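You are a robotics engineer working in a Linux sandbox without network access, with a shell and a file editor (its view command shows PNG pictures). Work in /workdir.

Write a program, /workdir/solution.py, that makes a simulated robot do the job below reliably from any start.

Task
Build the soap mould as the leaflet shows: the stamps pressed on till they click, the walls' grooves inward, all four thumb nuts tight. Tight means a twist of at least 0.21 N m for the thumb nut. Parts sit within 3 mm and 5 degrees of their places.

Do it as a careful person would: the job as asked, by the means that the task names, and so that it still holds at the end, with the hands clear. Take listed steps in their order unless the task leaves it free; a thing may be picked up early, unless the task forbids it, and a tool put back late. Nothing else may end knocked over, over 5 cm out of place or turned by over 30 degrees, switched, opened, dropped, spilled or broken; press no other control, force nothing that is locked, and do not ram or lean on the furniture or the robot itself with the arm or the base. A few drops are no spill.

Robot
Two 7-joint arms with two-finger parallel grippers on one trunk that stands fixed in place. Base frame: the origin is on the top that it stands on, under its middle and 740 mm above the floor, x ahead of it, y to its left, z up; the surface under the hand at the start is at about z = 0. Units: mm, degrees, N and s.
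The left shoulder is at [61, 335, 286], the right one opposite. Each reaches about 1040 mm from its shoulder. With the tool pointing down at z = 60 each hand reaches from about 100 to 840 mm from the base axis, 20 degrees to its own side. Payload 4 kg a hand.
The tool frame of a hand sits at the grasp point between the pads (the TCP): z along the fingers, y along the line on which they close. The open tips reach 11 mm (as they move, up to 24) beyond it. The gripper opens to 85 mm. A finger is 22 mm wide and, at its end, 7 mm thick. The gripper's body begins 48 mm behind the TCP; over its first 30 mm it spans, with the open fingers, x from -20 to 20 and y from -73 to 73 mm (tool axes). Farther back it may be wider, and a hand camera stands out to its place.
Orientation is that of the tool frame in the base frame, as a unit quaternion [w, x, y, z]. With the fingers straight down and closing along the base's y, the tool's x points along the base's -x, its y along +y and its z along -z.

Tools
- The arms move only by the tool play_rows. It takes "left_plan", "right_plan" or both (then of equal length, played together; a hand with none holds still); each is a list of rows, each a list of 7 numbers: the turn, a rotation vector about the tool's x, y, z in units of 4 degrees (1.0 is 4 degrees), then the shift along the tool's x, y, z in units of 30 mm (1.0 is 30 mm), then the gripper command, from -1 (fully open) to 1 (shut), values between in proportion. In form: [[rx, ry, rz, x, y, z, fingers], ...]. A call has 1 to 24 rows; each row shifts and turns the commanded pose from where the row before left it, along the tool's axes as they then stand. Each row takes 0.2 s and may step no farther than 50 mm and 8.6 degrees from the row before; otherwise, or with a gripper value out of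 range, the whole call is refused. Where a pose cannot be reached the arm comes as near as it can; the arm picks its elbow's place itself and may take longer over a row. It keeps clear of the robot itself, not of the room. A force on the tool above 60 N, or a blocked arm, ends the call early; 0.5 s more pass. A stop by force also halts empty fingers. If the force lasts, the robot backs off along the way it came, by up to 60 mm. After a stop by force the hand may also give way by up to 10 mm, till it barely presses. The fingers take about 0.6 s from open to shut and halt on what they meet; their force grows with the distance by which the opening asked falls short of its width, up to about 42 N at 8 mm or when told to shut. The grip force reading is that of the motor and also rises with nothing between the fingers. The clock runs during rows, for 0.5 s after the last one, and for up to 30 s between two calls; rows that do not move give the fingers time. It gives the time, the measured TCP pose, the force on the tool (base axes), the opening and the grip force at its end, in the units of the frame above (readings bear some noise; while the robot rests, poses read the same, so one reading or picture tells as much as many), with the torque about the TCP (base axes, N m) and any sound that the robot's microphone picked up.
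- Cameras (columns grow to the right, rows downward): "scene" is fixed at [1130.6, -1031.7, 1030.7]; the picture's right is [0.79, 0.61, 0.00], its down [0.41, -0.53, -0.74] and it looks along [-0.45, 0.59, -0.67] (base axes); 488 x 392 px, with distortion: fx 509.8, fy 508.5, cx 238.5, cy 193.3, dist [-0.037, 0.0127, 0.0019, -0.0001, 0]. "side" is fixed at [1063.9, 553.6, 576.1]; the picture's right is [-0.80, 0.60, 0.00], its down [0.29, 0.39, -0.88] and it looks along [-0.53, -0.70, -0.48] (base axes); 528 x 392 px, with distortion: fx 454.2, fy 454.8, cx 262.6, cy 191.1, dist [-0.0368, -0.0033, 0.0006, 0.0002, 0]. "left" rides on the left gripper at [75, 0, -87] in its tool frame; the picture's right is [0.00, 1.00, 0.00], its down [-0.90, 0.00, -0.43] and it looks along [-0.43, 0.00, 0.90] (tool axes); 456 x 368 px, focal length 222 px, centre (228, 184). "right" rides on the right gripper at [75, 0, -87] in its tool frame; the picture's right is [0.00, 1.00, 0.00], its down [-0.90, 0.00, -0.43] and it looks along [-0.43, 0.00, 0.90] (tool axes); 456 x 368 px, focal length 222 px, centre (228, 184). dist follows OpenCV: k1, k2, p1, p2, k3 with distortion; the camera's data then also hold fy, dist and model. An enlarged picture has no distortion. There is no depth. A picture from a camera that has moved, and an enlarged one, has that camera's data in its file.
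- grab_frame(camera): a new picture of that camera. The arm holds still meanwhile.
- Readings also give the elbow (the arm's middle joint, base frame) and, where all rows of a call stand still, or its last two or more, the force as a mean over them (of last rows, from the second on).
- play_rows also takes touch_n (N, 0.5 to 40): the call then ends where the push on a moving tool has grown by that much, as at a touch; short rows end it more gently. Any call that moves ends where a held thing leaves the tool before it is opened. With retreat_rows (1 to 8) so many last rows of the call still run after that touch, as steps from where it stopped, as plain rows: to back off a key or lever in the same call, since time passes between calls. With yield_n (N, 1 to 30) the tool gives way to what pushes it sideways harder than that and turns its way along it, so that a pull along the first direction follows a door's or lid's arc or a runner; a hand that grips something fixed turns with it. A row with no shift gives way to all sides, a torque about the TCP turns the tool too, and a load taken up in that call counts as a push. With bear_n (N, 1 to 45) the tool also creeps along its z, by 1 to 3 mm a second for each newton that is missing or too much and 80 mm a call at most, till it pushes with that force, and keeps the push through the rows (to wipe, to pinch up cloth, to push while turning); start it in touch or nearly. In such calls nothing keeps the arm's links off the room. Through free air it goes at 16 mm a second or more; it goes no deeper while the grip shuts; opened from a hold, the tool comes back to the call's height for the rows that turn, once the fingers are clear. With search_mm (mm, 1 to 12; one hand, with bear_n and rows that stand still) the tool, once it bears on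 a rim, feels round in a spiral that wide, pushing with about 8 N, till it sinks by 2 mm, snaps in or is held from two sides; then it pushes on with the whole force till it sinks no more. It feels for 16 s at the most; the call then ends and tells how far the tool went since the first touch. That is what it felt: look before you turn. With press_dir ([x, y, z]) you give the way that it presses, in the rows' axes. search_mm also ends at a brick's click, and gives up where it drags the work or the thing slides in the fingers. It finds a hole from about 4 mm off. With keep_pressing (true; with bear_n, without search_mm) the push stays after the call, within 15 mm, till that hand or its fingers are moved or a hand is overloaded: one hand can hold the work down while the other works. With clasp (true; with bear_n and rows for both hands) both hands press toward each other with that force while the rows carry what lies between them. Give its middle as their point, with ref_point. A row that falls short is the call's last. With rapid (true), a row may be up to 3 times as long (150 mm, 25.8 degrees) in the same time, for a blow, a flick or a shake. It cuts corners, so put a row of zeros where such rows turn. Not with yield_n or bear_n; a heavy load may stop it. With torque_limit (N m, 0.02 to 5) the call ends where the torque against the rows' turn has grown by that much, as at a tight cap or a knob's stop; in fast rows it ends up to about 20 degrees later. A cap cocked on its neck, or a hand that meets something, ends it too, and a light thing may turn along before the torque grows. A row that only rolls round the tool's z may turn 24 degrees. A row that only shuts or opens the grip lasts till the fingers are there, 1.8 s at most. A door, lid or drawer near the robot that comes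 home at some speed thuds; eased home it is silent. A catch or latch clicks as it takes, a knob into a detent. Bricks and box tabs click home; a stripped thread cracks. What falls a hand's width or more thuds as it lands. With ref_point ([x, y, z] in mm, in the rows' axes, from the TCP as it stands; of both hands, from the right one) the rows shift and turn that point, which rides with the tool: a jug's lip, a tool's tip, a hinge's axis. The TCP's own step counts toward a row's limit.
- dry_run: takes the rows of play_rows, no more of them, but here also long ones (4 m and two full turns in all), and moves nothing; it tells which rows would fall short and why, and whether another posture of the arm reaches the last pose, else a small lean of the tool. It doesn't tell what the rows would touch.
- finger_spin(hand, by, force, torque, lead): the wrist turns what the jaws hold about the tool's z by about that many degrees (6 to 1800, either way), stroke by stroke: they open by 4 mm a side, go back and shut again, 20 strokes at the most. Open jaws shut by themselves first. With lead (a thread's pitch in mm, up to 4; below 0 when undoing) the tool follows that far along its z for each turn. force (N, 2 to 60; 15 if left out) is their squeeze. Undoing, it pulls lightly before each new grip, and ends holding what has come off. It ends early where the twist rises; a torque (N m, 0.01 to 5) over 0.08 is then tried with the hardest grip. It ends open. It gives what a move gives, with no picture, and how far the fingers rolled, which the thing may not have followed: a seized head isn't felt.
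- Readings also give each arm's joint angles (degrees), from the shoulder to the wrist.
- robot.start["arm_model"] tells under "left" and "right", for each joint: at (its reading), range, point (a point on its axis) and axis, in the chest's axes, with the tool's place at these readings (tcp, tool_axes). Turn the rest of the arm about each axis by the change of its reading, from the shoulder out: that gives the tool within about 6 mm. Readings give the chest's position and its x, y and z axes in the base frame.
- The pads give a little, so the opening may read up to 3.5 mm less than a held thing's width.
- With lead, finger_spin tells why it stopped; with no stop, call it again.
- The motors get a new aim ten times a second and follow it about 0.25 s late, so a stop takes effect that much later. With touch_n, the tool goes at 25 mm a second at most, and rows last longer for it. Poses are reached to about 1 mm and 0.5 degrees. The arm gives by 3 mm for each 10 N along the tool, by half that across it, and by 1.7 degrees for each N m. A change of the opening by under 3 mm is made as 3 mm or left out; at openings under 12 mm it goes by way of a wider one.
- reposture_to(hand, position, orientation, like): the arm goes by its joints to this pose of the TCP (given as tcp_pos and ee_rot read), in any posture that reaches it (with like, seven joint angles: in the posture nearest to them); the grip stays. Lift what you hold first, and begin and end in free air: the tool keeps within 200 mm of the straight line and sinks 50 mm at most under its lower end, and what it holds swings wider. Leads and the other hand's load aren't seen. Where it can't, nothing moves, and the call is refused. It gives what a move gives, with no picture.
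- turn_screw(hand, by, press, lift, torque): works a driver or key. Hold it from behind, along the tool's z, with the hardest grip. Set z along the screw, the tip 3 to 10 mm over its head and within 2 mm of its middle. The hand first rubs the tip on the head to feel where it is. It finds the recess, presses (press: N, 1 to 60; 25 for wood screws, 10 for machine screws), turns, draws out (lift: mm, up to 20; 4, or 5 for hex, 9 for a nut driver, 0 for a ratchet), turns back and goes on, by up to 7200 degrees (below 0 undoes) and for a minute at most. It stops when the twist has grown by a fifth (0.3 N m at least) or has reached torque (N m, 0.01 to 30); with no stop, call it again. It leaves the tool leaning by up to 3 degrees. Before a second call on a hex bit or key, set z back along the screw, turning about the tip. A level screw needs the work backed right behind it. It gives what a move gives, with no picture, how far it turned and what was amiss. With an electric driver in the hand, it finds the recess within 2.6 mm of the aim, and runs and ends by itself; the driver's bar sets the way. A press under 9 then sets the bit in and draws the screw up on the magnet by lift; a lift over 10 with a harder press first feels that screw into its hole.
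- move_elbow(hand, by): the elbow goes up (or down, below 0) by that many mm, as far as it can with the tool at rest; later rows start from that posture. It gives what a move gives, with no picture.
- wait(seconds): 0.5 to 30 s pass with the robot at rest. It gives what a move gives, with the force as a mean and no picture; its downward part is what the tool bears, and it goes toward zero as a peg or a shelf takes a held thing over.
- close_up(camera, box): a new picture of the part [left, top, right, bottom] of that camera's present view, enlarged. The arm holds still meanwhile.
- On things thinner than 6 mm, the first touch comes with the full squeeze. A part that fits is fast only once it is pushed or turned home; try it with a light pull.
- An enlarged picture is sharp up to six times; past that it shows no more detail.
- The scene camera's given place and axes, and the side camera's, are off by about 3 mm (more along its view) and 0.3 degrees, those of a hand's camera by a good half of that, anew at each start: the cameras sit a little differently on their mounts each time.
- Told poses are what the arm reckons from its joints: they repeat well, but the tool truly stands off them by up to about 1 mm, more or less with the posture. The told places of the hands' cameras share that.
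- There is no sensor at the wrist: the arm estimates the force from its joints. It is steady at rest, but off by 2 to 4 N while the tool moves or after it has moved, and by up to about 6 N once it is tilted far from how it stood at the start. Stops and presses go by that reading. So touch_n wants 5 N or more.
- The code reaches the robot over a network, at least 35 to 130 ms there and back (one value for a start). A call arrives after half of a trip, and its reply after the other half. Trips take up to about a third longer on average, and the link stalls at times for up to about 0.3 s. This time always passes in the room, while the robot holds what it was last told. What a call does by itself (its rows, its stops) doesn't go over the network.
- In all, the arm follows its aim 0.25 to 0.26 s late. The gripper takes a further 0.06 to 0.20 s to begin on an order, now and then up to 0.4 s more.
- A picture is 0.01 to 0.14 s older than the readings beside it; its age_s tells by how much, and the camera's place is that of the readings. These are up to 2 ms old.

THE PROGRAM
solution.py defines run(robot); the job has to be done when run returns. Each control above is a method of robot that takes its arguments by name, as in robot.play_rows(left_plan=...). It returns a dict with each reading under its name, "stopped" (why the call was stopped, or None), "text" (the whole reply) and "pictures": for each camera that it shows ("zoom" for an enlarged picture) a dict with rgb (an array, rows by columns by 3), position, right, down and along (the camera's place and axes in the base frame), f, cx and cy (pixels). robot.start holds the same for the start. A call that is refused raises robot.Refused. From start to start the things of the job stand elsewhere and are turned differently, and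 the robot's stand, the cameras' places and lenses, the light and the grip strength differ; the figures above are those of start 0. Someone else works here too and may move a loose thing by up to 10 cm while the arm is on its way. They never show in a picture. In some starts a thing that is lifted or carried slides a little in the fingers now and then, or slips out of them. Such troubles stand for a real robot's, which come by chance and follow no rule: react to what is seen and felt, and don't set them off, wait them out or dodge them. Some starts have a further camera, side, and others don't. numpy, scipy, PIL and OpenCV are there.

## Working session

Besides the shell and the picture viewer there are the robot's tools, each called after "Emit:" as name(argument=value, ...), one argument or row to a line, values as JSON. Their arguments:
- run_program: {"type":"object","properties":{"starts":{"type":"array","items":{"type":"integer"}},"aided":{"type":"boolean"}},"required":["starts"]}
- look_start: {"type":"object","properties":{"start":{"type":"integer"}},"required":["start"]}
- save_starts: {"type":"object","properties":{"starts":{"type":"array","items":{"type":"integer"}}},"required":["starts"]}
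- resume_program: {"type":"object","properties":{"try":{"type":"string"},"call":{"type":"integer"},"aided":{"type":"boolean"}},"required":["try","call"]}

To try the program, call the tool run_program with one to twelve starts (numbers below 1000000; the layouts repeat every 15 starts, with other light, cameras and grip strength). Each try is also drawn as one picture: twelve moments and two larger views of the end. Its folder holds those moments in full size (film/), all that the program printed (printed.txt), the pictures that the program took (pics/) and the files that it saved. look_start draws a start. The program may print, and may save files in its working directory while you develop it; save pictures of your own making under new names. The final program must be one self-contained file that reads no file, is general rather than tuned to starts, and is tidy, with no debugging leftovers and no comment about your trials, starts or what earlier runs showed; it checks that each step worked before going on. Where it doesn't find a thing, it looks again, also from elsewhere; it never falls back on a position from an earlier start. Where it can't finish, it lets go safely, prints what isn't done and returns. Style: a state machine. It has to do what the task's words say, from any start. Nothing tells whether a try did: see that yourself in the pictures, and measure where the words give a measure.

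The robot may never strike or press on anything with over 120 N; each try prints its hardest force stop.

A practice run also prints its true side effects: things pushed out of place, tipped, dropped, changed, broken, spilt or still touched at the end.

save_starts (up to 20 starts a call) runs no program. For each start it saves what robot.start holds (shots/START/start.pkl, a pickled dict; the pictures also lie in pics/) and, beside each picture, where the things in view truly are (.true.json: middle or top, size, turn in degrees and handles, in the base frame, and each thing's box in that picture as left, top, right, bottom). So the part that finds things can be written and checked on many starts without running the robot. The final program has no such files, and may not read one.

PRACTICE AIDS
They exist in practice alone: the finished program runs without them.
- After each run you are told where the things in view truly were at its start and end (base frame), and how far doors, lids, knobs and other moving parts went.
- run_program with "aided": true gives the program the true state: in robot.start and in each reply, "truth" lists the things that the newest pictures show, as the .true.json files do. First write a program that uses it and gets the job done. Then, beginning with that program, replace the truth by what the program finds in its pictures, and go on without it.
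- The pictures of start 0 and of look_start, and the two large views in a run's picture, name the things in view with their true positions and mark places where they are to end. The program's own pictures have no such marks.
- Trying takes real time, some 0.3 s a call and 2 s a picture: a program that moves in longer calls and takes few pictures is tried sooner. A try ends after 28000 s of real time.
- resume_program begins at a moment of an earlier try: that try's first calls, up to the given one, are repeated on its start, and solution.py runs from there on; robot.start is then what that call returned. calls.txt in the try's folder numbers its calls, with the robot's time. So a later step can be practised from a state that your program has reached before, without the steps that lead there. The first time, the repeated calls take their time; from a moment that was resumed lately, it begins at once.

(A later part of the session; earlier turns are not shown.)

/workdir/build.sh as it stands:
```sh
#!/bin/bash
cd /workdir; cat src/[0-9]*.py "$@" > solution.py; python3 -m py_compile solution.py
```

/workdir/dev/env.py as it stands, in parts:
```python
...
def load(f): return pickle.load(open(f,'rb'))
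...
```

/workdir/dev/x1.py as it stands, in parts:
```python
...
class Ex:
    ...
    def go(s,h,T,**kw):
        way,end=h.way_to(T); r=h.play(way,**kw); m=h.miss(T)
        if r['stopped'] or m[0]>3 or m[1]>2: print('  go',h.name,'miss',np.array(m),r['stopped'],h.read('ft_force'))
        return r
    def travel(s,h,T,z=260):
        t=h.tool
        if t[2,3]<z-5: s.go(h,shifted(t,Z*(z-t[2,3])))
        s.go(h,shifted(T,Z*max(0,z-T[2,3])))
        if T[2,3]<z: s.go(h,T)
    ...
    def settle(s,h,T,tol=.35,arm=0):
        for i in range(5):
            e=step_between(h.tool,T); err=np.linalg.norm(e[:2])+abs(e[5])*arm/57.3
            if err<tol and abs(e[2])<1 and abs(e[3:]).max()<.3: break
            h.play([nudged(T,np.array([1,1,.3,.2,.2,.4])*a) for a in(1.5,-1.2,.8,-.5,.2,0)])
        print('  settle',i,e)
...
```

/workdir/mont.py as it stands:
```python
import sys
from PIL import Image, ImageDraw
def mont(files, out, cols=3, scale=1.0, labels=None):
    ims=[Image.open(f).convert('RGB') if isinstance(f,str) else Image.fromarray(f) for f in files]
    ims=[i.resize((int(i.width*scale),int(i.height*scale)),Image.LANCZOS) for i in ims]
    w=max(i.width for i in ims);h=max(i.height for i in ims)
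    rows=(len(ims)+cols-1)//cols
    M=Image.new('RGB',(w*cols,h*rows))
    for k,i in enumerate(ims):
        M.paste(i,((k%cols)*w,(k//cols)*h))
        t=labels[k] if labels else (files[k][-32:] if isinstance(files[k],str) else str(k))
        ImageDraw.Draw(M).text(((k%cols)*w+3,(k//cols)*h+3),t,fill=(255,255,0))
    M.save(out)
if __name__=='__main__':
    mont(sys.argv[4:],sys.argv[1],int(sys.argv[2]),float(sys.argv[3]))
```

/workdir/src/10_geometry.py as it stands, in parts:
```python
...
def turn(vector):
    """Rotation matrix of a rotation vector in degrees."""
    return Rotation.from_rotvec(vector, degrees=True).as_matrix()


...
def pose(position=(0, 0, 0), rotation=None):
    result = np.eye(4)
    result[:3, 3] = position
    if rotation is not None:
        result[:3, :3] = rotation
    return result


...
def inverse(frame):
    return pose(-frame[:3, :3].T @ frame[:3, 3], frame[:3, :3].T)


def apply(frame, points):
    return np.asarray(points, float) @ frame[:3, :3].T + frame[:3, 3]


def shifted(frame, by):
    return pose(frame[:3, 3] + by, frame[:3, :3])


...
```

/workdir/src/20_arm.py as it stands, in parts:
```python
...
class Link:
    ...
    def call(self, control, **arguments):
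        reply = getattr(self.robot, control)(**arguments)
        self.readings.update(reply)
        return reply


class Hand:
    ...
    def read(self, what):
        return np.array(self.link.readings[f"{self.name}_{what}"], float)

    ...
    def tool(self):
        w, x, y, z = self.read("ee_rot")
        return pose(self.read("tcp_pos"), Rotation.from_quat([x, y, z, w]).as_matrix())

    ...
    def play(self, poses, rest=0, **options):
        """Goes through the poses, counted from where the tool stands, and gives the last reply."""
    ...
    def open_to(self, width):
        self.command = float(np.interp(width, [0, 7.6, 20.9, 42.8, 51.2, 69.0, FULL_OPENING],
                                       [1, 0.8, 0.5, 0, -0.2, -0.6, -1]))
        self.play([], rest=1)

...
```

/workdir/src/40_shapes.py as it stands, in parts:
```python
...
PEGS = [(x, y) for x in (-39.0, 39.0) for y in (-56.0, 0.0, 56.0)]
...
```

```bash
cd /workdir && sed -e 's/stopped in row \([0-9]*\).*tool got/STOP\1/' -e 's/np.float64//g' runs/011_start14/printed.txt | cut -c1-260 | head -130
```

```text
left fix [-2.38  0.51  0.75 -0.11  0.09  0.06] [ 1.23 -1.45  0.68 -0.01  0.01 -0.23]
  go right miss [3.36 0.26] None [-1.7 -0.4 -0.4]
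right fix [ 1.65 -0.61  0.62 -0.13 -0.   -0.07] [-0.77  0.38  0.31  0.01  0.01 -0.35]
stamp look [0.92] [ 1.26  0.92 -1.46 -0.14  0.58 -0.  ]
  go right miss [11.24  0.4 ] STOP1 [-1.7 -0.2  1.5]
  settle 4 [-0.82 -2.72 -1.57 -0.   -0.16  0.32]
  grip 0.0 37.6 [-1.1  0.2  1.6]
  base [-0.31  0.24 -0.13 -0.03  0.04  0.  ] ((0.8575038223351427), 301)
  inhand [-0.37 -0.02 -0.19 -0.01  1.93  0.  ] ((0.29024049101251415), 32) 0.0
  settle 3 [ 0.01 -0.13 -0.25 -0.06 -0.03 -0.2 ]
   hover [-38.9  -55.99  45.75] [ 0.08  0.03 89.8 ] [-1.4  0.1 -0.6] [ 0.02 -0.08 -0.02] 0 {}
  go right miss [7.16 0.08] STOP1 [-0.5  0.6  0.7]
   touch [-38.74 -55.67  42.15] [ 0.08  0.03 89.96] [-0.5  0.6  0.7] [0.04 0.   0.01] STOP1 {}

   push [-38.66 -55.86  42.05] [-0.04 -0.11 89.96] [-1.4 -0.2  5. ] [0. 0. 0.] None {}
   push [-38.67 -55.76  42.05] [-0.04 -0.11 89.96] [-2.2 -1.   9.9] [-0.02  0.01  0.  ] None {}
   push [-38.67 -55.76  42.05] [-0.04 -0.11 89.96] [-3.1 -1.8 14.8] [-0.04  0.05 -0.01] None {}
   push [-38.67 -55.82  42.05] [-0.17  0.01 89.96] [-4.  -2.8 20.6] [-0.12  0.07 -0.01] None {}
   push [-38.61 -55.64  42.05] [-0.42 -0.13 89.96] [-4.8 -2.9 24.5] [-0.12  0.1  -0.02] None {}
   push [-38.44 -55.42  42.05] [-0.42 -0.13 90.04] [-4.8 -3.3 27. ] [-0.17  0.12 -0.01] None {}
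   push [-38.05 -54.81  41.95] [-0.4  -0.39 89.95] [-5.6 -2.1 33. ] [-0.1   0.15  0.02] None {}
   relax [-38.03 -54.88  41.95] [-0.16 -0.24 90.04] [-1.4  0.6  9.7] [0.07 0.03 0.02] None {}
  go right miss [4.85 0.23] None [-0.8  0.2 -0.7]
  ends [-0.88  0.26  0.2   0.25 -0.35  0.01]
stamp look [0.93] [ 1.27  0.95 -1.4   0.08  0.54  0.  ]
  settle 0 [ 0.57  0.05 -0.73  0.08  0.24 -0.16]
  grip 29.5 47.7 [-1.6  0.2  1. ]
  base [-0.29 -0.26 -0.2  -0.05  0.04 -0.04] ((0.8725398820409351), 365)
  inhand [-0.47 -0.01 -0.24 -0.01  1.36 -0.  ] ((0.8449405153527463), 55) 29.5
  settle 2 [-0.31  0.16  0.08  0.22  0.09  0.1 ]
   hover [-38.1    0.27  46.08] [-0.25 -0.11 90.09] [-0.6 -0.2 -0.8] [-0.2  -0.04  0.  ] 0 {}
  go right miss [4.99 0.26] STOP1 [-1.2  0.8  0. ]
   touch [-38.95  -0.14  39.88] [-0.25 -0.11 90.09] [-1.2  0.8  0. ] [-0.27 -0.12  0.01] STOP1 {}

   push [-38.53   0.06  39.48] [-0.26  0.15 90.09] [-2.4 -0.2  4. ] [-0.24 -0.1   0.08] None {}
   push [-38.5    0.09  39.48] [-0.26  0.02 90.17] [-3.2 -0.9  9.5] [-0.28 -0.08  0.08] None {}
   push [-38.41   0.2   39.18] [-0.26  0.02 90.17] [-3.5 -1.9 13.4] [-0.24 -0.04  0.05] None {}
   push [-38.43   0.3   38.98] [-0.26  0.02 90.17] [-4.1 -2.3 16.2] [-0.28 -0.02  0.06] None {}
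   push [-38.4    0.11  38.88] [-0.26  0.02 90.17] [-4.9 -3.2 20.8] [-0.28  0.04  0.07] None {}
   push [-38.35   0.74  38.28] [-0.25 -0.11 90.17] [-5.4 -3.4 23.9] [-0.31  0.14  0.02] None {}
   push [-38.59   1.02  37.38] [-0.25 -0.11 90.17] [-6.4 -4.2 25.7] [-0.25  0.03  0.06] None {}
   relax [-38.62   1.04  37.38] [-0.12 -0.1  90.17] [-3.5 -0.4  8.4] [-0.11 -0.08  0.08] None {}
  go right miss [3.28 0.23] None [-0.9  0.8 -1.7]
  ends [-0.39  0.29 -0.11  0.33  1.25  0.02]
stamp look [0.93] [ 0.73  1.05 -1.15  0.09  0.54  0.  ]
  settle 1 [-0.07 -0.15  0.63 -0.   -0.16  0.16]
  grip 30.0 47.8 [-0.1  0.2 -0.9]
  base [-1.22  0.18 -0.1  -0.01  0.01  0.03] ((0.830024901186424), 294)
  inhand [-0.89  0.02 -1.3   0.04  1.12  0.  ] ((0.8628302187884409), 55) 30.0
  settle 2 [0.06 0.31 0.74 0.08 0.14 0.03]
   hover [-37.29  55.87  46.74] [-0.17  0.05 90.02] [-1.3 -0.2  0.4] [-0.13 -0.2   0.25] 0 {}
  go right miss [4.81 0.19] STOP1 [-1.9  0.5  0.5]
   touch [-37.81  56.01  39.74] [-0.17  0.04 90.1 ] [-1.9  0.5  0.5] [-0.25 -0.26  0.22] STOP1 {}

   push [-37.62  56.13  39.84] [-0.17  0.04 90.1 ] [-3.  -0.5  4.8] [-0.28 -0.23  0.23] None {}
   push [-37.56  56.14  39.74] [-0.29 -0.09 90.1 ] [-3.7 -1.4  9. ] [-0.33 -0.18  0.22] None {}
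   push [-37.62  56.08  39.74] [-0.31  0.16 90.1 ] [-6.  -3.2 13.9] [-0.4  -0.12  0.22] None {}
   push [-37.54  56.29  39.44] [-0.31  0.16 90.1 ] [-6.1 -3.9 16.8] [-0.39  0.01  0.2 ] None {}
   push [-37.58  55.2   34.94] [-0.3   0.04 90.02] [-4.3 -5.1 13.9] [-0.16 -0.05  0.12] None {}
   push [-37.51  55.51  34.84] [-0.3   0.04 90.02] [-4.2 -5.9 16.5] [-0.16  0.15  0.05] None {}
   push [-37.51  55.51  34.84] [-0.3   0.04 90.02] [-5.4 -7.3 21.1] [-0.12  0.16  0.04] None {}
   relax [-37.53  55.61  34.84] [-0.3   0.04 90.02] [-2.2 -3.9  7.9] [-0.14  0.12  0.13] None {}
  ends [ 0.13 -1.29  0.1   0.29  1.29 -0.05]
stamp look [0.9] [ 0.54  0.9  -1.3   0.1   0.45  0.  ]
  settle 2 [-0.56 -0.1   0.18 -0.   -0.16 -0.16]
  grip 29.5 48.6 [-1.4 -0.1 -0.5]
  base [-0.44  0.22 -0.24 -0.03  0.04  0.04] ((0.8685533272953333), 259)
  inhand [-1.43  0.01 -0.98  0.03  1.06  0.  ] ((0.8484349613704804), 55) 29.5
  settle 4 [-0.05  0.31 -0.08 -0.29  0.01  0.01]
   hover [ 41.58 -55.96  45.92] [ 0.23  0.23 90.01] [-1.5  0.  -0.7] [-0.04  0.    0.12] 0 {}
  go right miss [6.32 0.38] STOP1 [-0.8  0.   0.6]
   touch [ 41.95 -55.94  41.32] [ 0.22  0.36 90.01] [-0.8  0.   0.6] [0.06 0.15 0.1 ] STOP1 {}

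   push [ 41.95 -55.94  41.22] [ 0.22  0.36 90.09] [-1.9 -0.7  4.7] [0.07 0.18 0.1 ] None {}
   push [ 41.94 -55.84  41.22] [ 0.22  0.36 90.09] [-2.8 -1.1  9. ] [0.03 0.24 0.11] None {}
   push [ 41.94 -55.84  41.22] [ 0.22  0.36 90.09] [-3.7 -1.8 13.5] [0.01 0.29 0.11] None {}
   push [ 41.94 -55.84  41.22] [ 0.22  0.36 90.09] [-4.8 -2.3 17.6] [0.   0.34 0.12] None {}
   push [ 41.94 -55.84  41.12] [ 0.22  0.36 90.09] [-5.8 -3.1 22.1] [0.   0.39 0.12] None {}
   push [ 41.84 -55.43  39.92] [-0.01 -0.04 90.25] [-6.3 -2.5 22.7] [0.   0.35 0.07] None {}
   push [ 40.64 -53.6   36.52] [ 0.24 -0.02 90.25] [-7.  -0.9 19.8] [0.15 0.34 0.05] None {}
   relax [ 40.64 -53.6   36.52] [ 0.24 -0.02 90.25] [-3.3  0.7  6.6] [0.22 0.2  0.06] None {}
  go right miss [3.98 0.11] None [-0.4  0.1 -0.6]
  ends [-0.1  -0.19  1.63  0.08  1.04 -0.02]
long mo look [0.86 0.63] [-0.14 -1.11 -0.67 -0.5   0.24 -0.13]
  settle 4 [-0.28  0.11  0.58  0.14 -0.21 -0.23]
  grip 21.1 48.4 [-1.4  0.5  0.7]
  base [ 0.05  0.49 -0.49  0.04  0.02 -0.07] ((0.7511390594180302), 347)
  inhand [ 1.04 -0.04 -0.5  -0.12 -1.05  0.27] ((0.8247006562109099), 89) 21.1
  settle 4 [ 0.48 -0.29  0.52 -0.12  0.1   0.15]
   hover [ 86.71   0.03 130.31] [ 0.09  0.09 89.66] [-1.8  0.  -0.3] [-0.08 -0.33 -0.03] 0 {}
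   enter [ 86.76  -0.37 118.82] [ 0.1   0.09 90.15] [-1.4  0.5 -1. ] [ 0.15 -0.1   0.05] None {}
  go right miss [5.15 0.18] STOP2 [-0.8  1.1  0.1]
   down [87.36 -0.74 54.52] [ 0.1  -0.03 90.15] [-0.8  1.1  0.1] [-0.24 -0.05  0.  ] STOP2 {}
long mo look [0.9  0.71] [ 0.74 -0.23 -0.36 -0.29  0.23 -0.37]
  settle 3 [ 0.4   0.13  0.17  0.03 -0.21  0.15]
  grip 20.9 47.8 [-0.6  0.   0. ]
  base [ 0.06 -0.17 -0.06 -0.04  0.01 -0.09] ((0.7806922737718134), 252)
  inhand [-0.51  0.04 -0.08 -0.13 -0.15  0.04] ((0.8608004270559821), 87) 20.9
  settle 3 [-0.14  0.03  0.15 -0.06 -0.28  0.09]
   hover [-86.58   0.22 130.65] [  0.18   0.27 -89.91] [-0.8  0.2 -1.6] [-0.02  0.    0.19] 0 {}
   enter [-86.49  -0.06 119.85] [ -0.04  -0.26 -89.91] [-0.9  0.  -0.3] [ 0.   -0.06  0.  ] None {}
  go right miss [4.76 0.25] STOP2 [-1.7  0.7  2. ]
   down [-86.78  -0.14  54.25] [ -0.08   0.25 -89.91] [-1.7  0.7  2. ] [-0.69  0.02 -0.03] STOP2 {}
short m look [0.92 0.87] [ 2.58  0.5   0.19  0.07 -0.2  -0.91]
  settle 0 [-0.11 -0.24  0.08  0.17 -0.04 -0.12]
  grip 12.0 47.9 [-0.9  0.7  0.7]
  base [-0.35  0.68 -0.08  0.01  0.01 -0.06] ((0.8060830567426726), 251)
  inhand [-0.16 -0.03  0.03  0.04  0.22  0.07] ((0.7654378464343325), 57) 12.0
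  settle 4 [ 0.01  0.18 -0.46 -0.07  0.01 -0.1 ]
   hover [ -0.    87.8  100.04] [ -0.01   0.11 179.9 ] [-0.8  0.1 -0.2] [0.09 0.13 0.03] 0 {}
   enter [-0.36 87.45 89.24] [ -0.01   0.11 179.9 ] [-0.1  0.5 -0.5] [-0.15  0.12  0.1 ] None {}
  go right miss [4.94 0.07] STOP1 [-1.   0.1  1. ]
   down [-0.01 87.98 54.44] [   0.01   -0.11 -179.98] [-1.   0.1  1. ] [-0.15  0.06  0.3 ] STOP1 {}
short m look [0.92 0.87] [ 1.38 -0.48  0.16  0.21 -0.12 -0.35]
  settle 2 [ 0.07  0.22  0.81  0.09  0.13 -0.1 ]
  grip 12.0 47.5 [-2.1  1.  -0.5]
  base [ 0.08  0.31 -0.03  0.03  0.07 -0.07] ((0.7986514008744114), 251)
  inhand [-0.46  0.01 -0.93 -0.01  0.01 -0.09] ((0.7326523565052943), 57) 12.0
  settle 4 [-0.38 -0.53 -0.28  0.06  0.16 -0.13]
   hover [ -0.39 -87.45 100.52] [ 0.07 -0.06 -0.13] [-1.  -0.6  0.2] [ 0.2  -0.09 -0.08] 0 {}
   enter [ -0.15 -88.43  89.32] [ 0.07 -0.06 -0.13] [-0.9  0.3  0.5] [ 0.07 -0.02  0.1 ] None {}
  go right miss [4.92 0.16] STOP1 [-0.9  0.1  4.1]
   down [  0.14 -88.02  54.42] [ 0.07 -0.06 -0.13] [-0.9  0.1  4.1] [-0.25  0.31  0.07] STOP1 {}
  go right miss [3.11 0.4 ] None [-1.2  0.4  0.2]
long di look [0.95 0.95] [-1.04  0.17 -0.14  0.58 -0.1  -0.25]
  settle 0 [ 0.18 -0.09 -0.71 -0.21  0.22  0.14]
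  grip 4.1 43.7 [0.8 1.6 0.7]
  base [ 0.33  0.8   0.15  0.01  0.   -0.04] ((0.8164281400467256), 194)
  inhand [ 0.39  0.02 -0.32 -0.15 -0.16 -0.09] ((0.8450170997986669), 76) 4.1
  settle 4 [ 0.37  0.82  1.   -0.01 -0.01  0.05]
```

```bash
cd /workdir && ls runs/011_start14 | tr '\n' ' '; sed -e 's/stopped in row \([0-9]*\).*tool got/STOP\1/' -e 's/np.float64//g' runs/011_start14/printed.txt | cut -c1-200 | sed -n 131,152p; python3 mont.py v/a.png 4 0.45 runs/011_start14/d00[4-6]*.png runs/011_start14/d012*.png runs/011_start14/d01[3-5]*.png runs/011_start14/d02[1478]*.png runs/011_start14/d040*.png
```

```text
cal.pkl calls.txt d001_stamp_look.png d002_stamp_hand.png d003_stamp_end.png d004_stamp_look.png d005_stamp_hand.png d006_stamp_end.png d007_stamp_look.png d008_stamp_hand.png d009_stamp_end.png d010_stamp_look.png d011_stamp_hand.png d012_stamp_end.png d013_long mo_look.png d014_base.png d015_long mo_hand.png d016_long mo_look.png d017_base.png d018_long mo_hand.png d019_short m_look.png d020_base.png d021_short m_hand.png d022_short m_look.png d023_base.png d024_short m_hand.png d025_long di_look.png d026_base.png d027_long di_hand.png d028_cross d_look.png d029_base.png d030_cross d_hand.png d031_cross d_look.png d032_base.png d033_cross d_hand.png d034_clamp b_look.png d035_base.png d036_clamp b_hand.png d037_clamp b_look.png d038_base.png d039_clamp b_hand.png d040_base.png film film.png pics printed.txt solution.py    hover [-0.18 -1.01 99.09] [-0.14 -0.01 89.96] [1.1 2.1 0.1] [-0.39  0.01  0.02] 0 {}
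   enter [ 0.12  0.64 88.19] [-0.14 -0.01 89.96] [1.3 0.3 0.2] [-0.07  0.09  0.23] None {}
  go left miss [3.02 0.17] None [0.7 2.7 7.4]
   down [ 0.39 -0.29 50.99] [-0.13 -0.14 89.96] [0.7 2.7 7.4] [-0.53  0.17  0.13] None {}
  go left miss [4.37 0.26] None [1.4 0.8 0.8]
cross d look [0.96 0.96] [-0.94  0.13  0.1  -0.19 -0.07 -0.29]
  settle 0 [-0.07  0.21  0.52 -0.15 -0.05 -0.28]
  grip 4.1 44.1 [2.5 1.6 1.2]
  base [ 0.52  0.59  0.06 -0.03 -0.03 -0.12] ((0.8307071567354746), 250)
  inhand [ 0.08  0.12 -0.27 -0.16 -0.13 -0.05] ((0.8557821338440728), 60) 4.1
  settle 4 [-0.45 -0.53  0.29 -0.14 -0.13  0.2 ]
   hover [ 0.75 27.62 98.68] [ 0.   -0.32 -0.26] [ 1.2  0.8 -1. ] [-0.11  0.1   0.01] 0 {}
   enter [-0.45 28.43 87.88] [0.08 0.26 0.08] [1.  0.6 0.2] [-0.14  0.12  0.12] None {}
  go left miss [4.61 0.24] STOP1 [0.7 0.7 0.6]
   down [-0.26 27.76 52.52] [ 0.11 -0.2   0.08] [0.7 0.7 0.6] [-0.14  0.13  0.12] STOP1 {}
cross d look [0.96 0.96] [ -1.36   0.41   0.15  -0.25  -0.47 179.76]
  settle 1 [-0.41 -0.4   0.75  0.19  0.27  0.24]
  grip 4.1 44.4 [1.7 1.2 0.3]
  base [ 0.43  0.47  0.3  -0.02  0.01 -0.08] ((0.833370110939011), 254)
  inhand [-1.16  0.   -0.15 -0.    0.31 -0.05] ((0.8012051819630677), 63) 4.1
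  settle 4 [ 0.74  0.08  0.2   0.18 -0.06  0.15]
   hover [  0.07 -27.79  98.77] [ 0.26  0.19 -0.3 ] [ 2.1  1.1 -0.1] [-0.15  0.27  0.03] 0 {}
```

View /workdir/v/a.png

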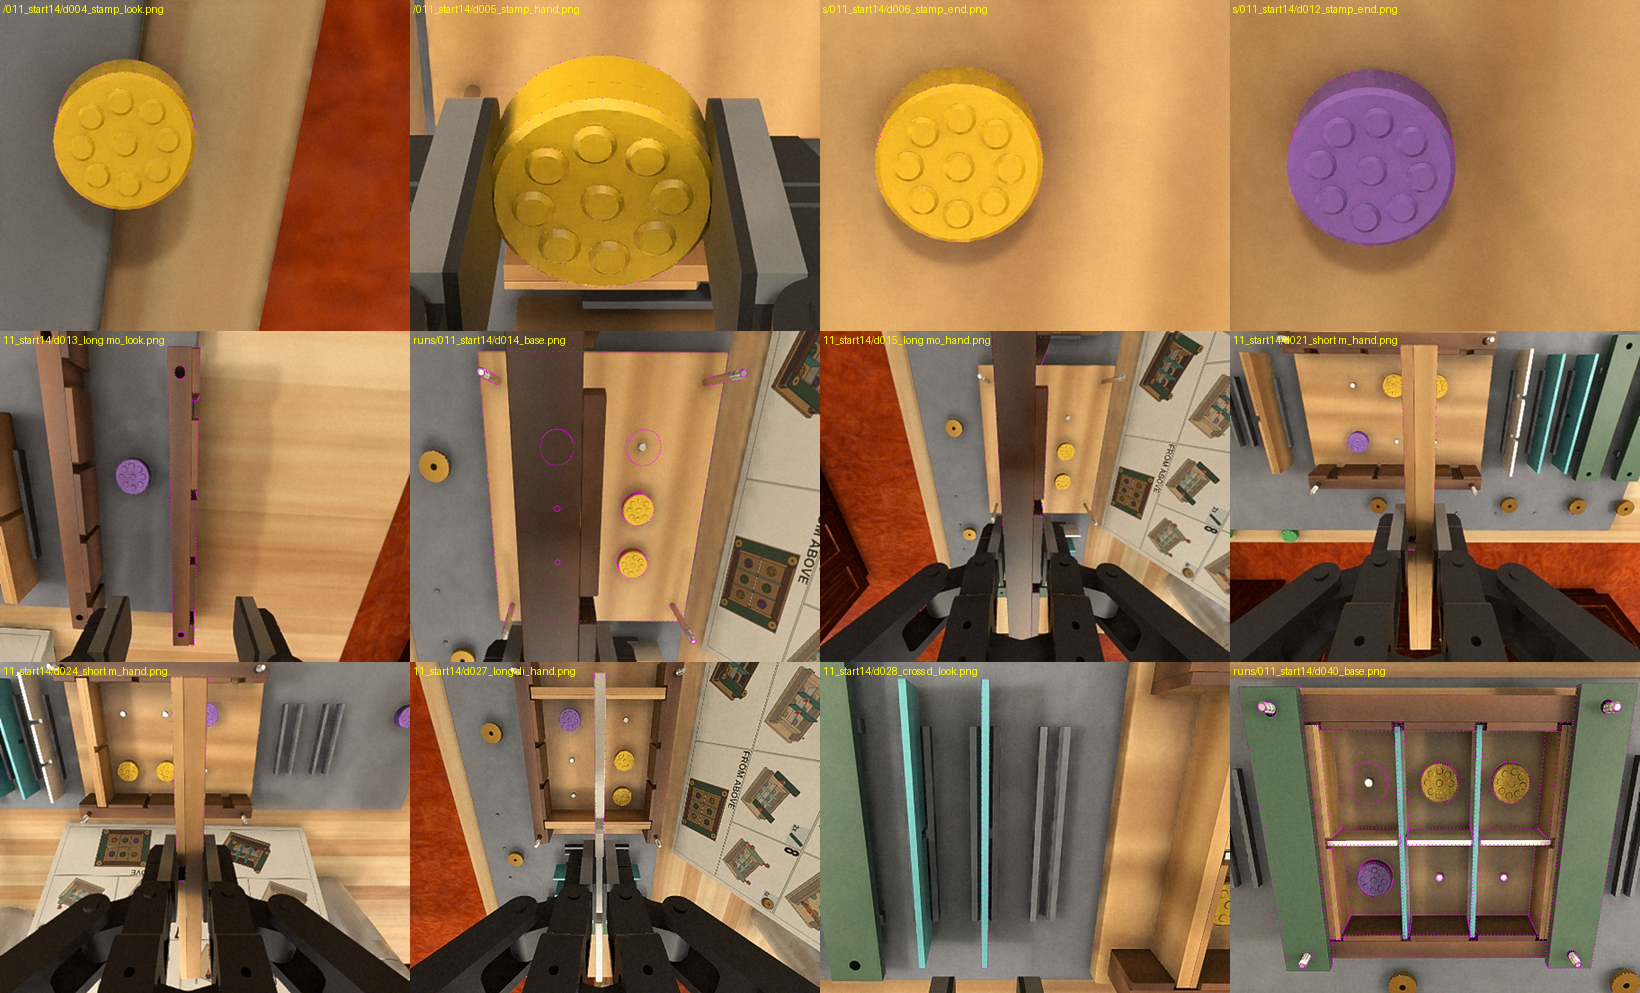

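```bash
cd /workdir
sed -n 40,110p runs/011_start14/calls.txt | awk '{printf "%s:%s:%s ", $1,$2,substr($4,1,5)}'; cat > dev/x2.py <<'E'
def run(robot):
    st=pickle.load(open('/workdir/shots/14/start.pkl','rb')); print(list(robot.start)); 
    class Rb:
        def __getattr__(s,k): return getattr(robot,k)
    rb=Rb(); rb.start=st; s=Ex(rb); s.link.readings.update(robot.start)
    for n,(m,f,k) in pickle.load(open('/workdir/runs/011_start14/cal.pkl','rb')).items(): s.H[n].lens.mount,s.H[n].lens.fix,s.H[n].kit=m,f,k
    s.link.call('wait',seconds=.5)
    go2(s,robot)
E
cat > dev/x3.py <<'E'
def go2(s,robot):
    h=s.R; K=h.kit
    for peg in (PEGS[1],PEGS[3],PEGS[2]):
        G=K@pose([*peg,44+24],turn(Z*90)@np.diag([1.,-1,-1]))
        s.travel(h,shifted(G,Z*20),200); h.open_to(0); s.settle(h,shifted(G,Z*4))
        r=s.go(h,shifted(G,-Z*3),touch_n=6)
        for k in range(10):
            r=h.play([shifted(h.tool,-Z*2)]); t=r['text']; print(apply(inverse(K),h.tool[:3,3]),h.read('ft_force'),[l for l in t.split('\n') if ':' not in l or 'sound' in l or 'click' in l],[k for k in r if not k.startswith(('left','right'))])
            if h.read('ft_force')[2]>46: break
        s.go(h,shifted(h.tool,Z*40))
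    print(t)
E
./build.sh dev/x1.py dev/x2.py dev/x3.py; grep -n close_up runs/011_start14/calls.txt | sed -n 20,26p
```

```text
40:65.5:close 41:65.6:close 42:67.3:play_ 43:69.1:play_ 44:70.8:play_ 45:72.6:play_ 46:73.7:play_ 47:74.5:play_ 48:75.2:play_ 49:76.0:play_ 50:76.7:play_ 51:77.4:play_ 52:78.2:play_ 53:78.9:play_ 54:79.7:play_ 55:81.2:play_ 56:82.4:play_ 57:82.4:close 58:83.6:play_ 59:86.1:play_ 60:87.0:play_ 61:87.1:close 62:87.9:play_ 63:89.9:play_ 64:91.7:play_ 65:93.3:play_ 66:94.1:play_ 67:95.0:play_ 68:96.3:play_ 69:98.2:play_ 70:98.2:close 71:98.3:close 72:99.9:play_ 73:101.6:play_ 74:103.4:play_ 75:104.6:play_ 76:105.3:play_ 77:106.0:play_ 78:106.8:play_ 79:107.5:play_ 80:108.3:play_ 81:109.0:play_ 82:109.8:play_ 83:110.5:play_ 84:112.1:play_ 85:113.3:play_ 86:113.3:close 87:114.5:play_ 88:116.7:play_ 89:117.6:play_ 90:117.7:close 91:118.5:play_ 92:119.6:play_ 93:121.3:play_ 94:123.1:play_ 95:124.2:play_ 96:125.0:play_ 97:125.9:play_ 98:127.0:play_ 99:128.8:play_ 100:128.9:close 101:128.9:close 102:131.3:play_ 103:133.8:play_ 104:135.5:play_ 105:136.7:play_ 106:137.4:play_ 107:138.2:play_ 108:138.9:play_ 109:139.7:play_ 110:140.4:play_ 100:100 128.9 s close_up
101:101 128.9 s close_up
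116:116 145.4 s close_up
120:120 151.3 s close_up
131:131 165.7 s close_up
132:132 165.7 s close_up
149:149 185.1 s close_up
```

Emit:
resume_program(
  try="011_start14",
  call=149,
)

```text
start 14: the program ran to its end; ended at 243 s after 58 calls; force stops 0; side effects: none; picture: runs/012_start14/film.png
truly, at the start (base frame, mm): soap mould base middle [407.0, -69.0, 60.0], turned 83.0 degrees; long mould wall middle [360.0, -453.0, 37.0], turned 176.0 degrees; short mould wall middle [380.0, -299.0, 37.0], turned 173.0 degrees; long mould wall middle [387.0, -364.0, 37.0], turned 173.0 degrees; short mould wall middle [387.0, -244.0, 37.0], turned 173.0 degrees; long divider middle [431.0, 99.0, 35.0], turned 173.0 degrees; cross divider middle [436.0, 139.0, 35.0], turned 173.0 degrees; clamp bar middle [447.0, 228.0, 30.0], turned 173.0 degrees; cross divider middle [441.0, 179.0, 35.0], turned 173.0 degrees; clamp bar middle [455.0, 292.0, 30.0], turned 173.0 degrees; lavender soap stamp middle [400.0, -411.0, 20.0], turned -4.0 degrees; mint soap stamp middle [611.0, -309.0, 6.0], turned -124.0 degrees; honey soap stamp middle [611.0, -179.0, 20.0], turned 51.0 degrees; honey soap stamp middle [605.0, -60.0, 20.0], turned 34.0 degrees; mint soap stamp middle [587.0, -428.0, 15.0], turned -164.0 degrees; lavender soap stamp middle [505.0, -307.0, 20.0], turned 55.0 degrees
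truly, at the end (base frame, mm): soap mould base middle [408.0, -68.0, 60.0], turned 83.0 degrees; long mould wall middle [360.0, -453.0, 37.0], turned 176.0 degrees; short mould wall middle [378.0, -300.0, 37.0], turned 172.0 degrees; long mould wall middle [386.0, -364.0, 37.0], turned 173.0 degrees; short mould wall middle [387.0, -244.0, 37.0], turned 173.0 degrees; long divider middle [430.0, 99.0, 35.0], turned 173.0 degrees; cross divider middle [436.0, 139.0, 35.0], turned 173.0 degrees; clamp bar middle [447.0, 228.0, 30.0], turned 173.0 degrees; cross divider middle [441.0, 179.0, 35.0], turned 173.0 degrees; clamp bar middle [455.0, 292.0, 30.0], turned 173.0 degrees; lavender soap stamp middle [400.0, -411.0, 20.0], turned -4.0 degrees; mint soap stamp middle [610.0, -311.0, 6.0], turned -129.0 degrees; honey soap stamp middle [369.0, -63.0, 38.0], turned 36.0 degrees; honey soap stamp middle [376.0, -8.0, 38.0], turned 29.0 degrees; mint soap stamp middle [587.0, -427.0, 15.0], turned -166.0 degrees; lavender soap stamp middle [439.0, -129.0, 38.0], turned 31.0 degrees
  -6.1  37.7] [] ['stopped', 'text', 'time_s', 'chest position', 'chest axes', 'pictures']
[ 39.19 -56.    66.91] [-11.3  -6.6  42. ] [] ['stopped', 'text', 'time_s', 'chest position', 'chest axes', 'pictures']
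  go right miss [19.61  0.26] None [-1.3  0.3 -0.7]
  settle 4 [-0.01  0.08 -0.33 -0.15  0.02  0.38]
  go right miss [2.36 0.25] stopped in row 1 (right hand): the force on the tool changed by as much as was asked; the commanded pose now lies on the row's line, as far along as the tool got [-0.7  0.2  0.1]
[-39.25  56.59  67.27] [-1.5 -0.4  3.8] [] ['stopped', 'text', 'time_s', 'chest position', 'chest axes', 'pictures']
[-39.25  56.59  67.17] [-2.1 -1.5  8. ] [] ['stopped', 'text', 'time_s', 'chest position', 'chest axes', 'pictures']
[-39.25  56.59  67.17] [-3.1 -2.4 12.2] [] ['stopped', 'text', 'time_s', 'chest position', 'chest axes', 'pictures']
[-39.25  56.59  67.17] [-3.9 -3.3 16.5] [] ['stopped', 'text', 'time_s', 'chest position', 'chest axes', 'pictures']
[-39.27  56.69  67.17] [-4.8 -4.2 20.6] [] ['stopped', 'text', 'time_s', 'chest position', 'chest axes', 'pictures']
[-39.27  56.69  67.07] [-6.2 -3.9 24.6] [] ['stopped', 'text', 'time_s', 'chest position', 'chest axes', 'pictures']
[-39.27  56.69  67.07] [-7.  -4.7 28.7] [] ['stopped', 'text', 'time_s', 'chest position', 'chest axes', 'pictures']
[-39.17  56.71  67.07] [-7.9 -5.6 32.7] [] ['stopped', 'text', 'time_s', 'chest position', 'chest axes', 'pictures']
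[-39.17  56.71  67.07] [-8.6 -6.6 37.2] [] ['stopped', 'text', 'time_s', 'chest position', 'chest axes', 'pictures']
[-39.18  56.81  66.97] [-9.5 -7.6 41.4] [] ['stopped', 'text', 'time_s', 'chest position', 'chest axes', 'pictures']
  go right miss [20.    0.26] None [ 0.2  0.1 -0.9]
time_s: 242.7
left_tcp_pos: [331.4, 619.1, 349.1]
left_ee_rot: [-0.001, 0.906, -0.423, 0.0]
left_ft_force: [1.8, 0.9, 0.5]
left_torque: [-0.18, 0.11, 0.05]
left_opening: 85.3
left_gripper_force: 0.1
left_joint angles: [-7.0, 14.6, 52.8, 86.9, -11.6, 84.1, 109.9]
left_elbow: [169.0, 351.1, 692.1]
right_tcp_pos: [374.7, -7.2, 67.3]
right_ee_rot: [0.0, 0.752, 0.659, 0.001]
right_ft_force: [-9.5, -7.6, 41.4]
right_torque: [-0.38, -0.01, 0.02]
right_opening: 0.0
right_gripper_force: 37.9
right_joint angles: [31.4, 39.3, -21.3, 103.6, 20.8, 40.8, 18.3]
right_elbow: [289.0, -197.1, 613.2]
right joints allow a turn about the tool's z of: [270.0, -190.0]
chest position: [0.1, 0.0, 285.9]
chest axes: [[1.0, 0.0, 0.0005], [0.0, 1.0, 0.0], [-0.0005, 0.0, 1.0]]
```

```bash
cd /workdir && head -32 runs/012_start14/printed.txt | sed "s/\['stopped.*//" | cut -c1-250
```

```text
  settle 2 [-0.16  0.04  0.49  0.11  0.25  0.05]
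  go right miss [2.29 0.16] stopped in row 1 (right hand): the force on the tool changed by as much as was asked; the commanded pose now lies on the row's line, as far along as the tool got [-1.3 -0.7  1. ]
[-38.61   0.01  67.18] [-1.9 -1.5  4.5] [] 
[-38.61   0.01  67.18] [-3.1 -2.4  9.3] [] 
[-38.61   0.01  67.18] [-3.8 -3.2 13.9] [] 
[-38.61   0.01  67.08] [-4.7 -3.8 18.5] [] 
[-38.61   0.01  67.08] [-5.7 -4.7 22.9] [] 
[-38.63   0.11  67.08] [-6.6 -5.6 27.4] [] 
[-38.63   0.11  66.98] [-7.5 -6.4 32.1] [] 
[-38.63   0.11  66.98] [-8.5 -7.3 36.5] [] 
[-38.53   0.12  66.98] [-9.3 -8.  41.1] [] 
[-38.54   0.22  66.98] [-10.1  -8.8  45.6] [] 
  go right miss [20.44  0.26] None [-0.6 -0.3 -0.8]
  settle 2 [ 0.15  0.2   0.41  0.16 -0.16 -0.2 ]
  go right miss [3.53 0.2 ] stopped in row 1 (right hand): the force on the tool changed by as much as was asked; the commanded pose now lies on the row's line, as far along as the tool got [-1.4  0.1  1.5]
[ 39.21 -56.2   68.41] [-1.8 -0.3  5. ] [] 
[ 39.4  -56.07  68.31] [-3.2 -1.   9.5] [] 
[ 39.4  -56.07  68.21] [-4.3 -1.7 14. ] [] 
[ 39.36 -55.78  68.11] [-5.3 -2.2 18. ] [] 
[ 39.1  -56.11  67.11] [-6.7 -3.7 21. ] [] 
[ 39.1  -56.11  67.11] [-7.1 -4.1 24.6] [] 
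[ 39.1  -56.11  67.01] [-8.2 -4.5 28.9] [] 
[ 39.2  -56.1   67.01] [-9.2 -5.3 33.3] [] 
[ 39.19 -56.    67.01] [-10.4  -6.1  37.7] [] 
[ 39.19 -56.    66.91] [-11.3  -6.6  42. ] [] 
  go right miss [19.61  0.26] None [-1.3  0.3 -0.7]
  settle 4 [-0.01  0.08 -0.33 -0.15  0.02  0.38]
  go right miss [2.36 0.25] stopped in row 1 (right hand): the force on the tool changed by as much as was asked; the commanded pose now lies on the row's line, as far along as the tool got [-0.7  0.2  0.1]
[-39.25  56.59  67.27] [-1.5 -0.4  3.8] [] 
[-39.25  56.59  67.17] [-2.1 -1.5  8. ] [] 
[-39.25  56.59  67.17] [-3.1 -2.4 12.2] [] 
```

```bash
cd /workdir && cat > dev/x3.py <<'E'
def odd(r): return [l for l in r['text'].split('\n') if not l.startswith(('left','right','chest','time_s'))]
def go2(s,robot):
    h=s.R; K=h.kit
    def pull(peg):
        G=K@pose([*peg,34+23.2],turn(Z*90)@np.diag([1.,-1,-1]))
        h.open_to(46); s.travel(h,shifted(G,Z*20),100); s.settle(h,G,.6); h.open_to(0)
        print('pull',h.opening)
        for k in range(6):
            r=h.play([shifted(h.tool,Z*1.5)]); print('   ',apply(inverse(K),h.tool[:3,3]),h.read('ft_force'),odd(r))
        s.go(h,G,touch_n=6); h.open_to(46); s.go(h,shifted(h.tool,Z*40))
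    def press(peg):
        G=K@pose([*peg,44+24],turn(Z*90)@np.diag([1.,-1,-1]))
        s.travel(h,shifted(G,Z*20),100); h.open_to(0); s.settle(h,shifted(G,Z*4))
        r=s.go(h,shifted(G,-Z*3),touch_n=6); print('touch',apply(inverse(K),h.tool[:3,3]))
        r=h.play([],rest=20,bear_n=35); print('bear',apply(inverse(K),h.tool[:3,3]),h.read('ft_force'),odd(r))
        s.go(h,shifted(h.tool,Z*40))
    pull(PEGS[3]); press(PEGS[3]); pull(PEGS[3]); pull(PEGS[1]); press(PEGS[1]); pull(PEGS[1])
E
./build.sh dev/x1.py dev/x2.py dev/x3.py
```

```text
(no output)
```

Emit:
resume_program(
  try="011_start14",
  call=149,
)

```text
start 14: the program ran to its end; ended at 285 s after 86 calls; force stops 0; side effects: none; picture: runs/013_start14/film.png
truly, at the start (base frame, mm): soap mould base middle [407.0, -69.0, 60.0], turned 83.0 degrees; long mould wall middle [360.0, -453.0, 37.0], turned 176.0 degrees; short mould wall middle [380.0, -299.0, 37.0], turned 173.0 degrees; long mould wall middle [387.0, -364.0, 37.0], turned 173.0 degrees; short mould wall middle [387.0, -244.0, 37.0], turned 173.0 degrees; long divider middle [431.0, 99.0, 35.0], turned 173.0 degrees; cross divider middle [436.0, 139.0, 35.0], turned 173.0 degrees; clamp bar middle [447.0, 228.0, 30.0], turned 173.0 degrees; cross divider middle [441.0, 179.0, 35.0], turned 173.0 degrees; clamp bar middle [455.0, 292.0, 30.0], turned 173.0 degrees; lavender soap stamp middle [400.0, -411.0, 20.0], turned -4.0 degrees; mint soap stamp middle [611.0, -309.0, 6.0], turned -124.0 degrees; honey soap stamp middle [611.0, -179.0, 20.0], turned 51.0 degrees; honey soap stamp middle [605.0, -60.0, 20.0], turned 34.0 degrees; mint soap stamp middle [587.0, -428.0, 15.0], turned -164.0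 degrees; lavender soap stamp middle [505.0, -307.0, 20.0], turned 55.0 degrees
truly, at the end (base frame, mm): soap mould base middle [407.0, -69.0, 60.0], turned 83.0 degrees; long mould wall middle [360.0, -453.0, 37.0], turned 176.0 degrees; short mould wall middle [378.0, -300.0, 37.0], turned 172.0 degrees; long mould wall middle [386.0, -364.0, 37.0], turned 173.0 degrees; short mould wall middle [387.0, -244.0, 37.0], turned 173.0 degrees; long divider middle [430.0, 99.0, 35.0], turned 173.0 degrees; cross divider middle [436.0, 139.0, 35.0], turned 173.0 degrees; clamp bar middle [447.0, 228.0, 30.0], turned 173.0 degrees; cross divider middle [441.0, 179.0, 35.0], turned 173.0 degrees; clamp bar middle [455.0, 292.0, 30.0], turned 173.0 degrees; lavender soap stamp middle [400.0, -411.0, 20.0], turned -4.0 degrees; mint soap stamp middle [610.0, -311.0, 6.0], turned -129.0 degrees; honey soap stamp middle [368.0, -64.0, 38.0], turned 37.0 degrees; honey soap stamp middle [376.0, -8.0, 38.0], turned 29.0 degrees; mint soap stamp middle [587.0, -427.0, 15.0], turned -166.0 degrees; lavender soap stamp middle [439.0, -129.0, 38.0], turned 33.0 degrees
eft_ft_force', 'left_torque', 'left_opening', 'left_gripper_force', 'left_joint angles', 'left_elbow', 'right_tcp_pos', 'right_ee_rot', 'right_ft_force', 'right_torque', 'right_opening', 'right_gripper_force', 'right_joint angles', 'right_elbow', 'chest position', 'chest axes', '5.93 times; it has an f, cx and cy of its own', 'pictures', 'arm_model']
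  settle 4 [ 0.94  0.09  0.41  0.   -0.15  0.05]
pull 29.5
    [ 39.01 -55.42  58.01] [-0.9 -0.7 -1.2] []
    [ 39.16 -55.    60.21] [-1.4 -0.1 -0.2] []
    [ 39.49 -55.26  61.21] [-1.   0.5 -0.2] []
    [ 39.08 -55.21  63.61] [-2.1  0.3 -0.3] []
    [ 38.79 -55.25  64.31] [-2.1  1.5 -0.5] []
    [ 38.98 -55.22  66.81] [-0.4  0.4  0.1] []
  settle 3 [-0.05  0.22 -0.29 -0.07  0.1   0.05]
  go right miss [3.61 0.26] stopped in row 1 (right hand): the force on the tool changed by as much as was asked; the commanded pose now lies on the row's line, as far along as the tool got [-0.1 -0.2  1. ]
touch [ 38.97 -55.93  68.61]
bear [ 39.22 -55.49  67.11] [-8.6 -4.6 34. ] ['heard: snap']
  go right miss [15.81  0.14] None [-1.   0.1  0.3]
  settle 2 [ 0.43 -0.04  0.61 -0.07  0.1  -0.2 ]
pull 29.5
    [ 39.33 -56.29  57.91] [-1.   0.6 -1.4] []
    [ 38.48 -56.8   58.41] [-1.8  0.4 -5.2] []
    [ 38.85 -56.55  59.91] [-2.2  0.3 -6. ] []
    [ 38.54 -56.49  61.11] [-1.1  1.  -6.1] []
    [ 38.74 -56.46  62.51] [-0.5  1.5 -6.6] []
    [ 38.78 -55.95  64.91] [-1.7  1.6 -7.3] []
  settle 3 [-0.01  0.42  0.58 -0.07  0.1   0.05]
pull 29.3
    [-39.5   -0.1   58.28] [-0.5 -0.1 -0.3] []
    [-39.41  -0.09  60.98] [-0.2  0.3 -0.3] []
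    [-39.62  -0.02  61.88] [-0.5 -0.5 -0.7] []
    [-39.23   0.13  63.18] [-1.7 -1.  -0.9] []
    [-38.9    0.68  65.18] [-1.7  0.2 -1.7] []
    [-39.17   0.44  66.38] [-1.3 -0.4 -1. ] []
  settle 4 [ 0.13 -0.1  -0.12  0.01  0.01  0.13]
  go right miss [2.49 0.13] stopped in row 1 (right hand): the force on the tool changed by as much as was asked; the commanded pose now lies on the row's line, as far along as the tool got [-1.1  0.5  1.1]
touch [-39.34   0.93  67.28]
bear [-39.11   0.75  67.08] [-7.3 -5.6 34.9] []
  go right miss [16.02  0.16] None [-0.7 -0.4 -0.2]
  settle 2 [-0.48 -0.13  0.39  0.02  0.17 -0.03]
pull 29.3
    [-39.37   0.42  58.58] [-0.2 -0.4 -1.1] []
    [-39.17   0.44  60.08] [-1.2 -0.1 -1. ] []
    [-39.17   0.44  61.58] [-0.7  0.5 -0.7] []
    [-38.99   0.57  63.88] [-1.9 -0.1 -0.9] []
    [-38.9    0.68  64.78] [-1.  -0.1 -0.5] []
    [-38.82   0.79  66.78] [-1.5  0.4 -0.2] []
```

```bash
cd /workdir && grep -v 'settle\|  go ' runs/013_start14/printed.txt | cut -c1-300
```

```text
['stopped', 'text', 'time_s', 'left_tcp_pos', 'left_ee_rot', 'left_ft_force', 'left_torque', 'left_opening', 'left_gripper_force', 'left_joint angles', 'left_elbow', 'right_tcp_pos', 'right_ee_rot', 'right_ft_force', 'right_torque', 'right_opening', 'right_gripper_force', 'right_joint angles', 'righ
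pull 29.5
    [ 39.01 -55.42  58.01] [-0.9 -0.7 -1.2] []
    [ 39.16 -55.    60.21] [-1.4 -0.1 -0.2] []
    [ 39.49 -55.26  61.21] [-1.   0.5 -0.2] []
    [ 39.08 -55.21  63.61] [-2.1  0.3 -0.3] []
    [ 38.79 -55.25  64.31] [-2.1  1.5 -0.5] []
    [ 38.98 -55.22  66.81] [-0.4  0.4  0.1] []
touch [ 38.97 -55.93  68.61]
bear [ 39.22 -55.49  67.11] [-8.6 -4.6 34. ] ['heard: snap']
pull 29.5
    [ 39.33 -56.29  57.91] [-1.   0.6 -1.4] []
    [ 38.48 -56.8   58.41] [-1.8  0.4 -5.2] []
    [ 38.85 -56.55  59.91] [-2.2  0.3 -6. ] []
    [ 38.54 -56.49  61.11] [-1.1  1.  -6.1] []
    [ 38.74 -56.46  62.51] [-0.5  1.5 -6.6] []
    [ 38.78 -55.95  64.91] [-1.7  1.6 -7.3] []
pull 29.3
    [-39.5   -0.1   58.28] [-0.5 -0.1 -0.3] []
    [-39.41  -0.09  60.98] [-0.2  0.3 -0.3] []
    [-39.62  -0.02  61.88] [-0.5 -0.5 -0.7] []
    [-39.23   0.13  63.18] [-1.7 -1.  -0.9] []
    [-38.9    0.68  65.18] [-1.7  0.2 -1.7] []
    [-39.17   0.44  66.38] [-1.3 -0.4 -1. ] []
touch [-39.34   0.93  67.28]
bear [-39.11   0.75  67.08] [-7.3 -5.6 34.9] []
pull 29.3
    [-39.37   0.42  58.58] [-0.2 -0.4 -1.1] []
    [-39.17   0.44  60.08] [-1.2 -0.1 -1. ] []
    [-39.17   0.44  61.58] [-0.7  0.5 -0.7] []
    [-38.99   0.57  63.88] [-1.9 -0.1 -0.9] []
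    [-38.9    0.68  64.78] [-1.  -0.1 -0.5] []
    [-38.82   0.79  66.78] [-1.5  0.4 -0.2] []
```

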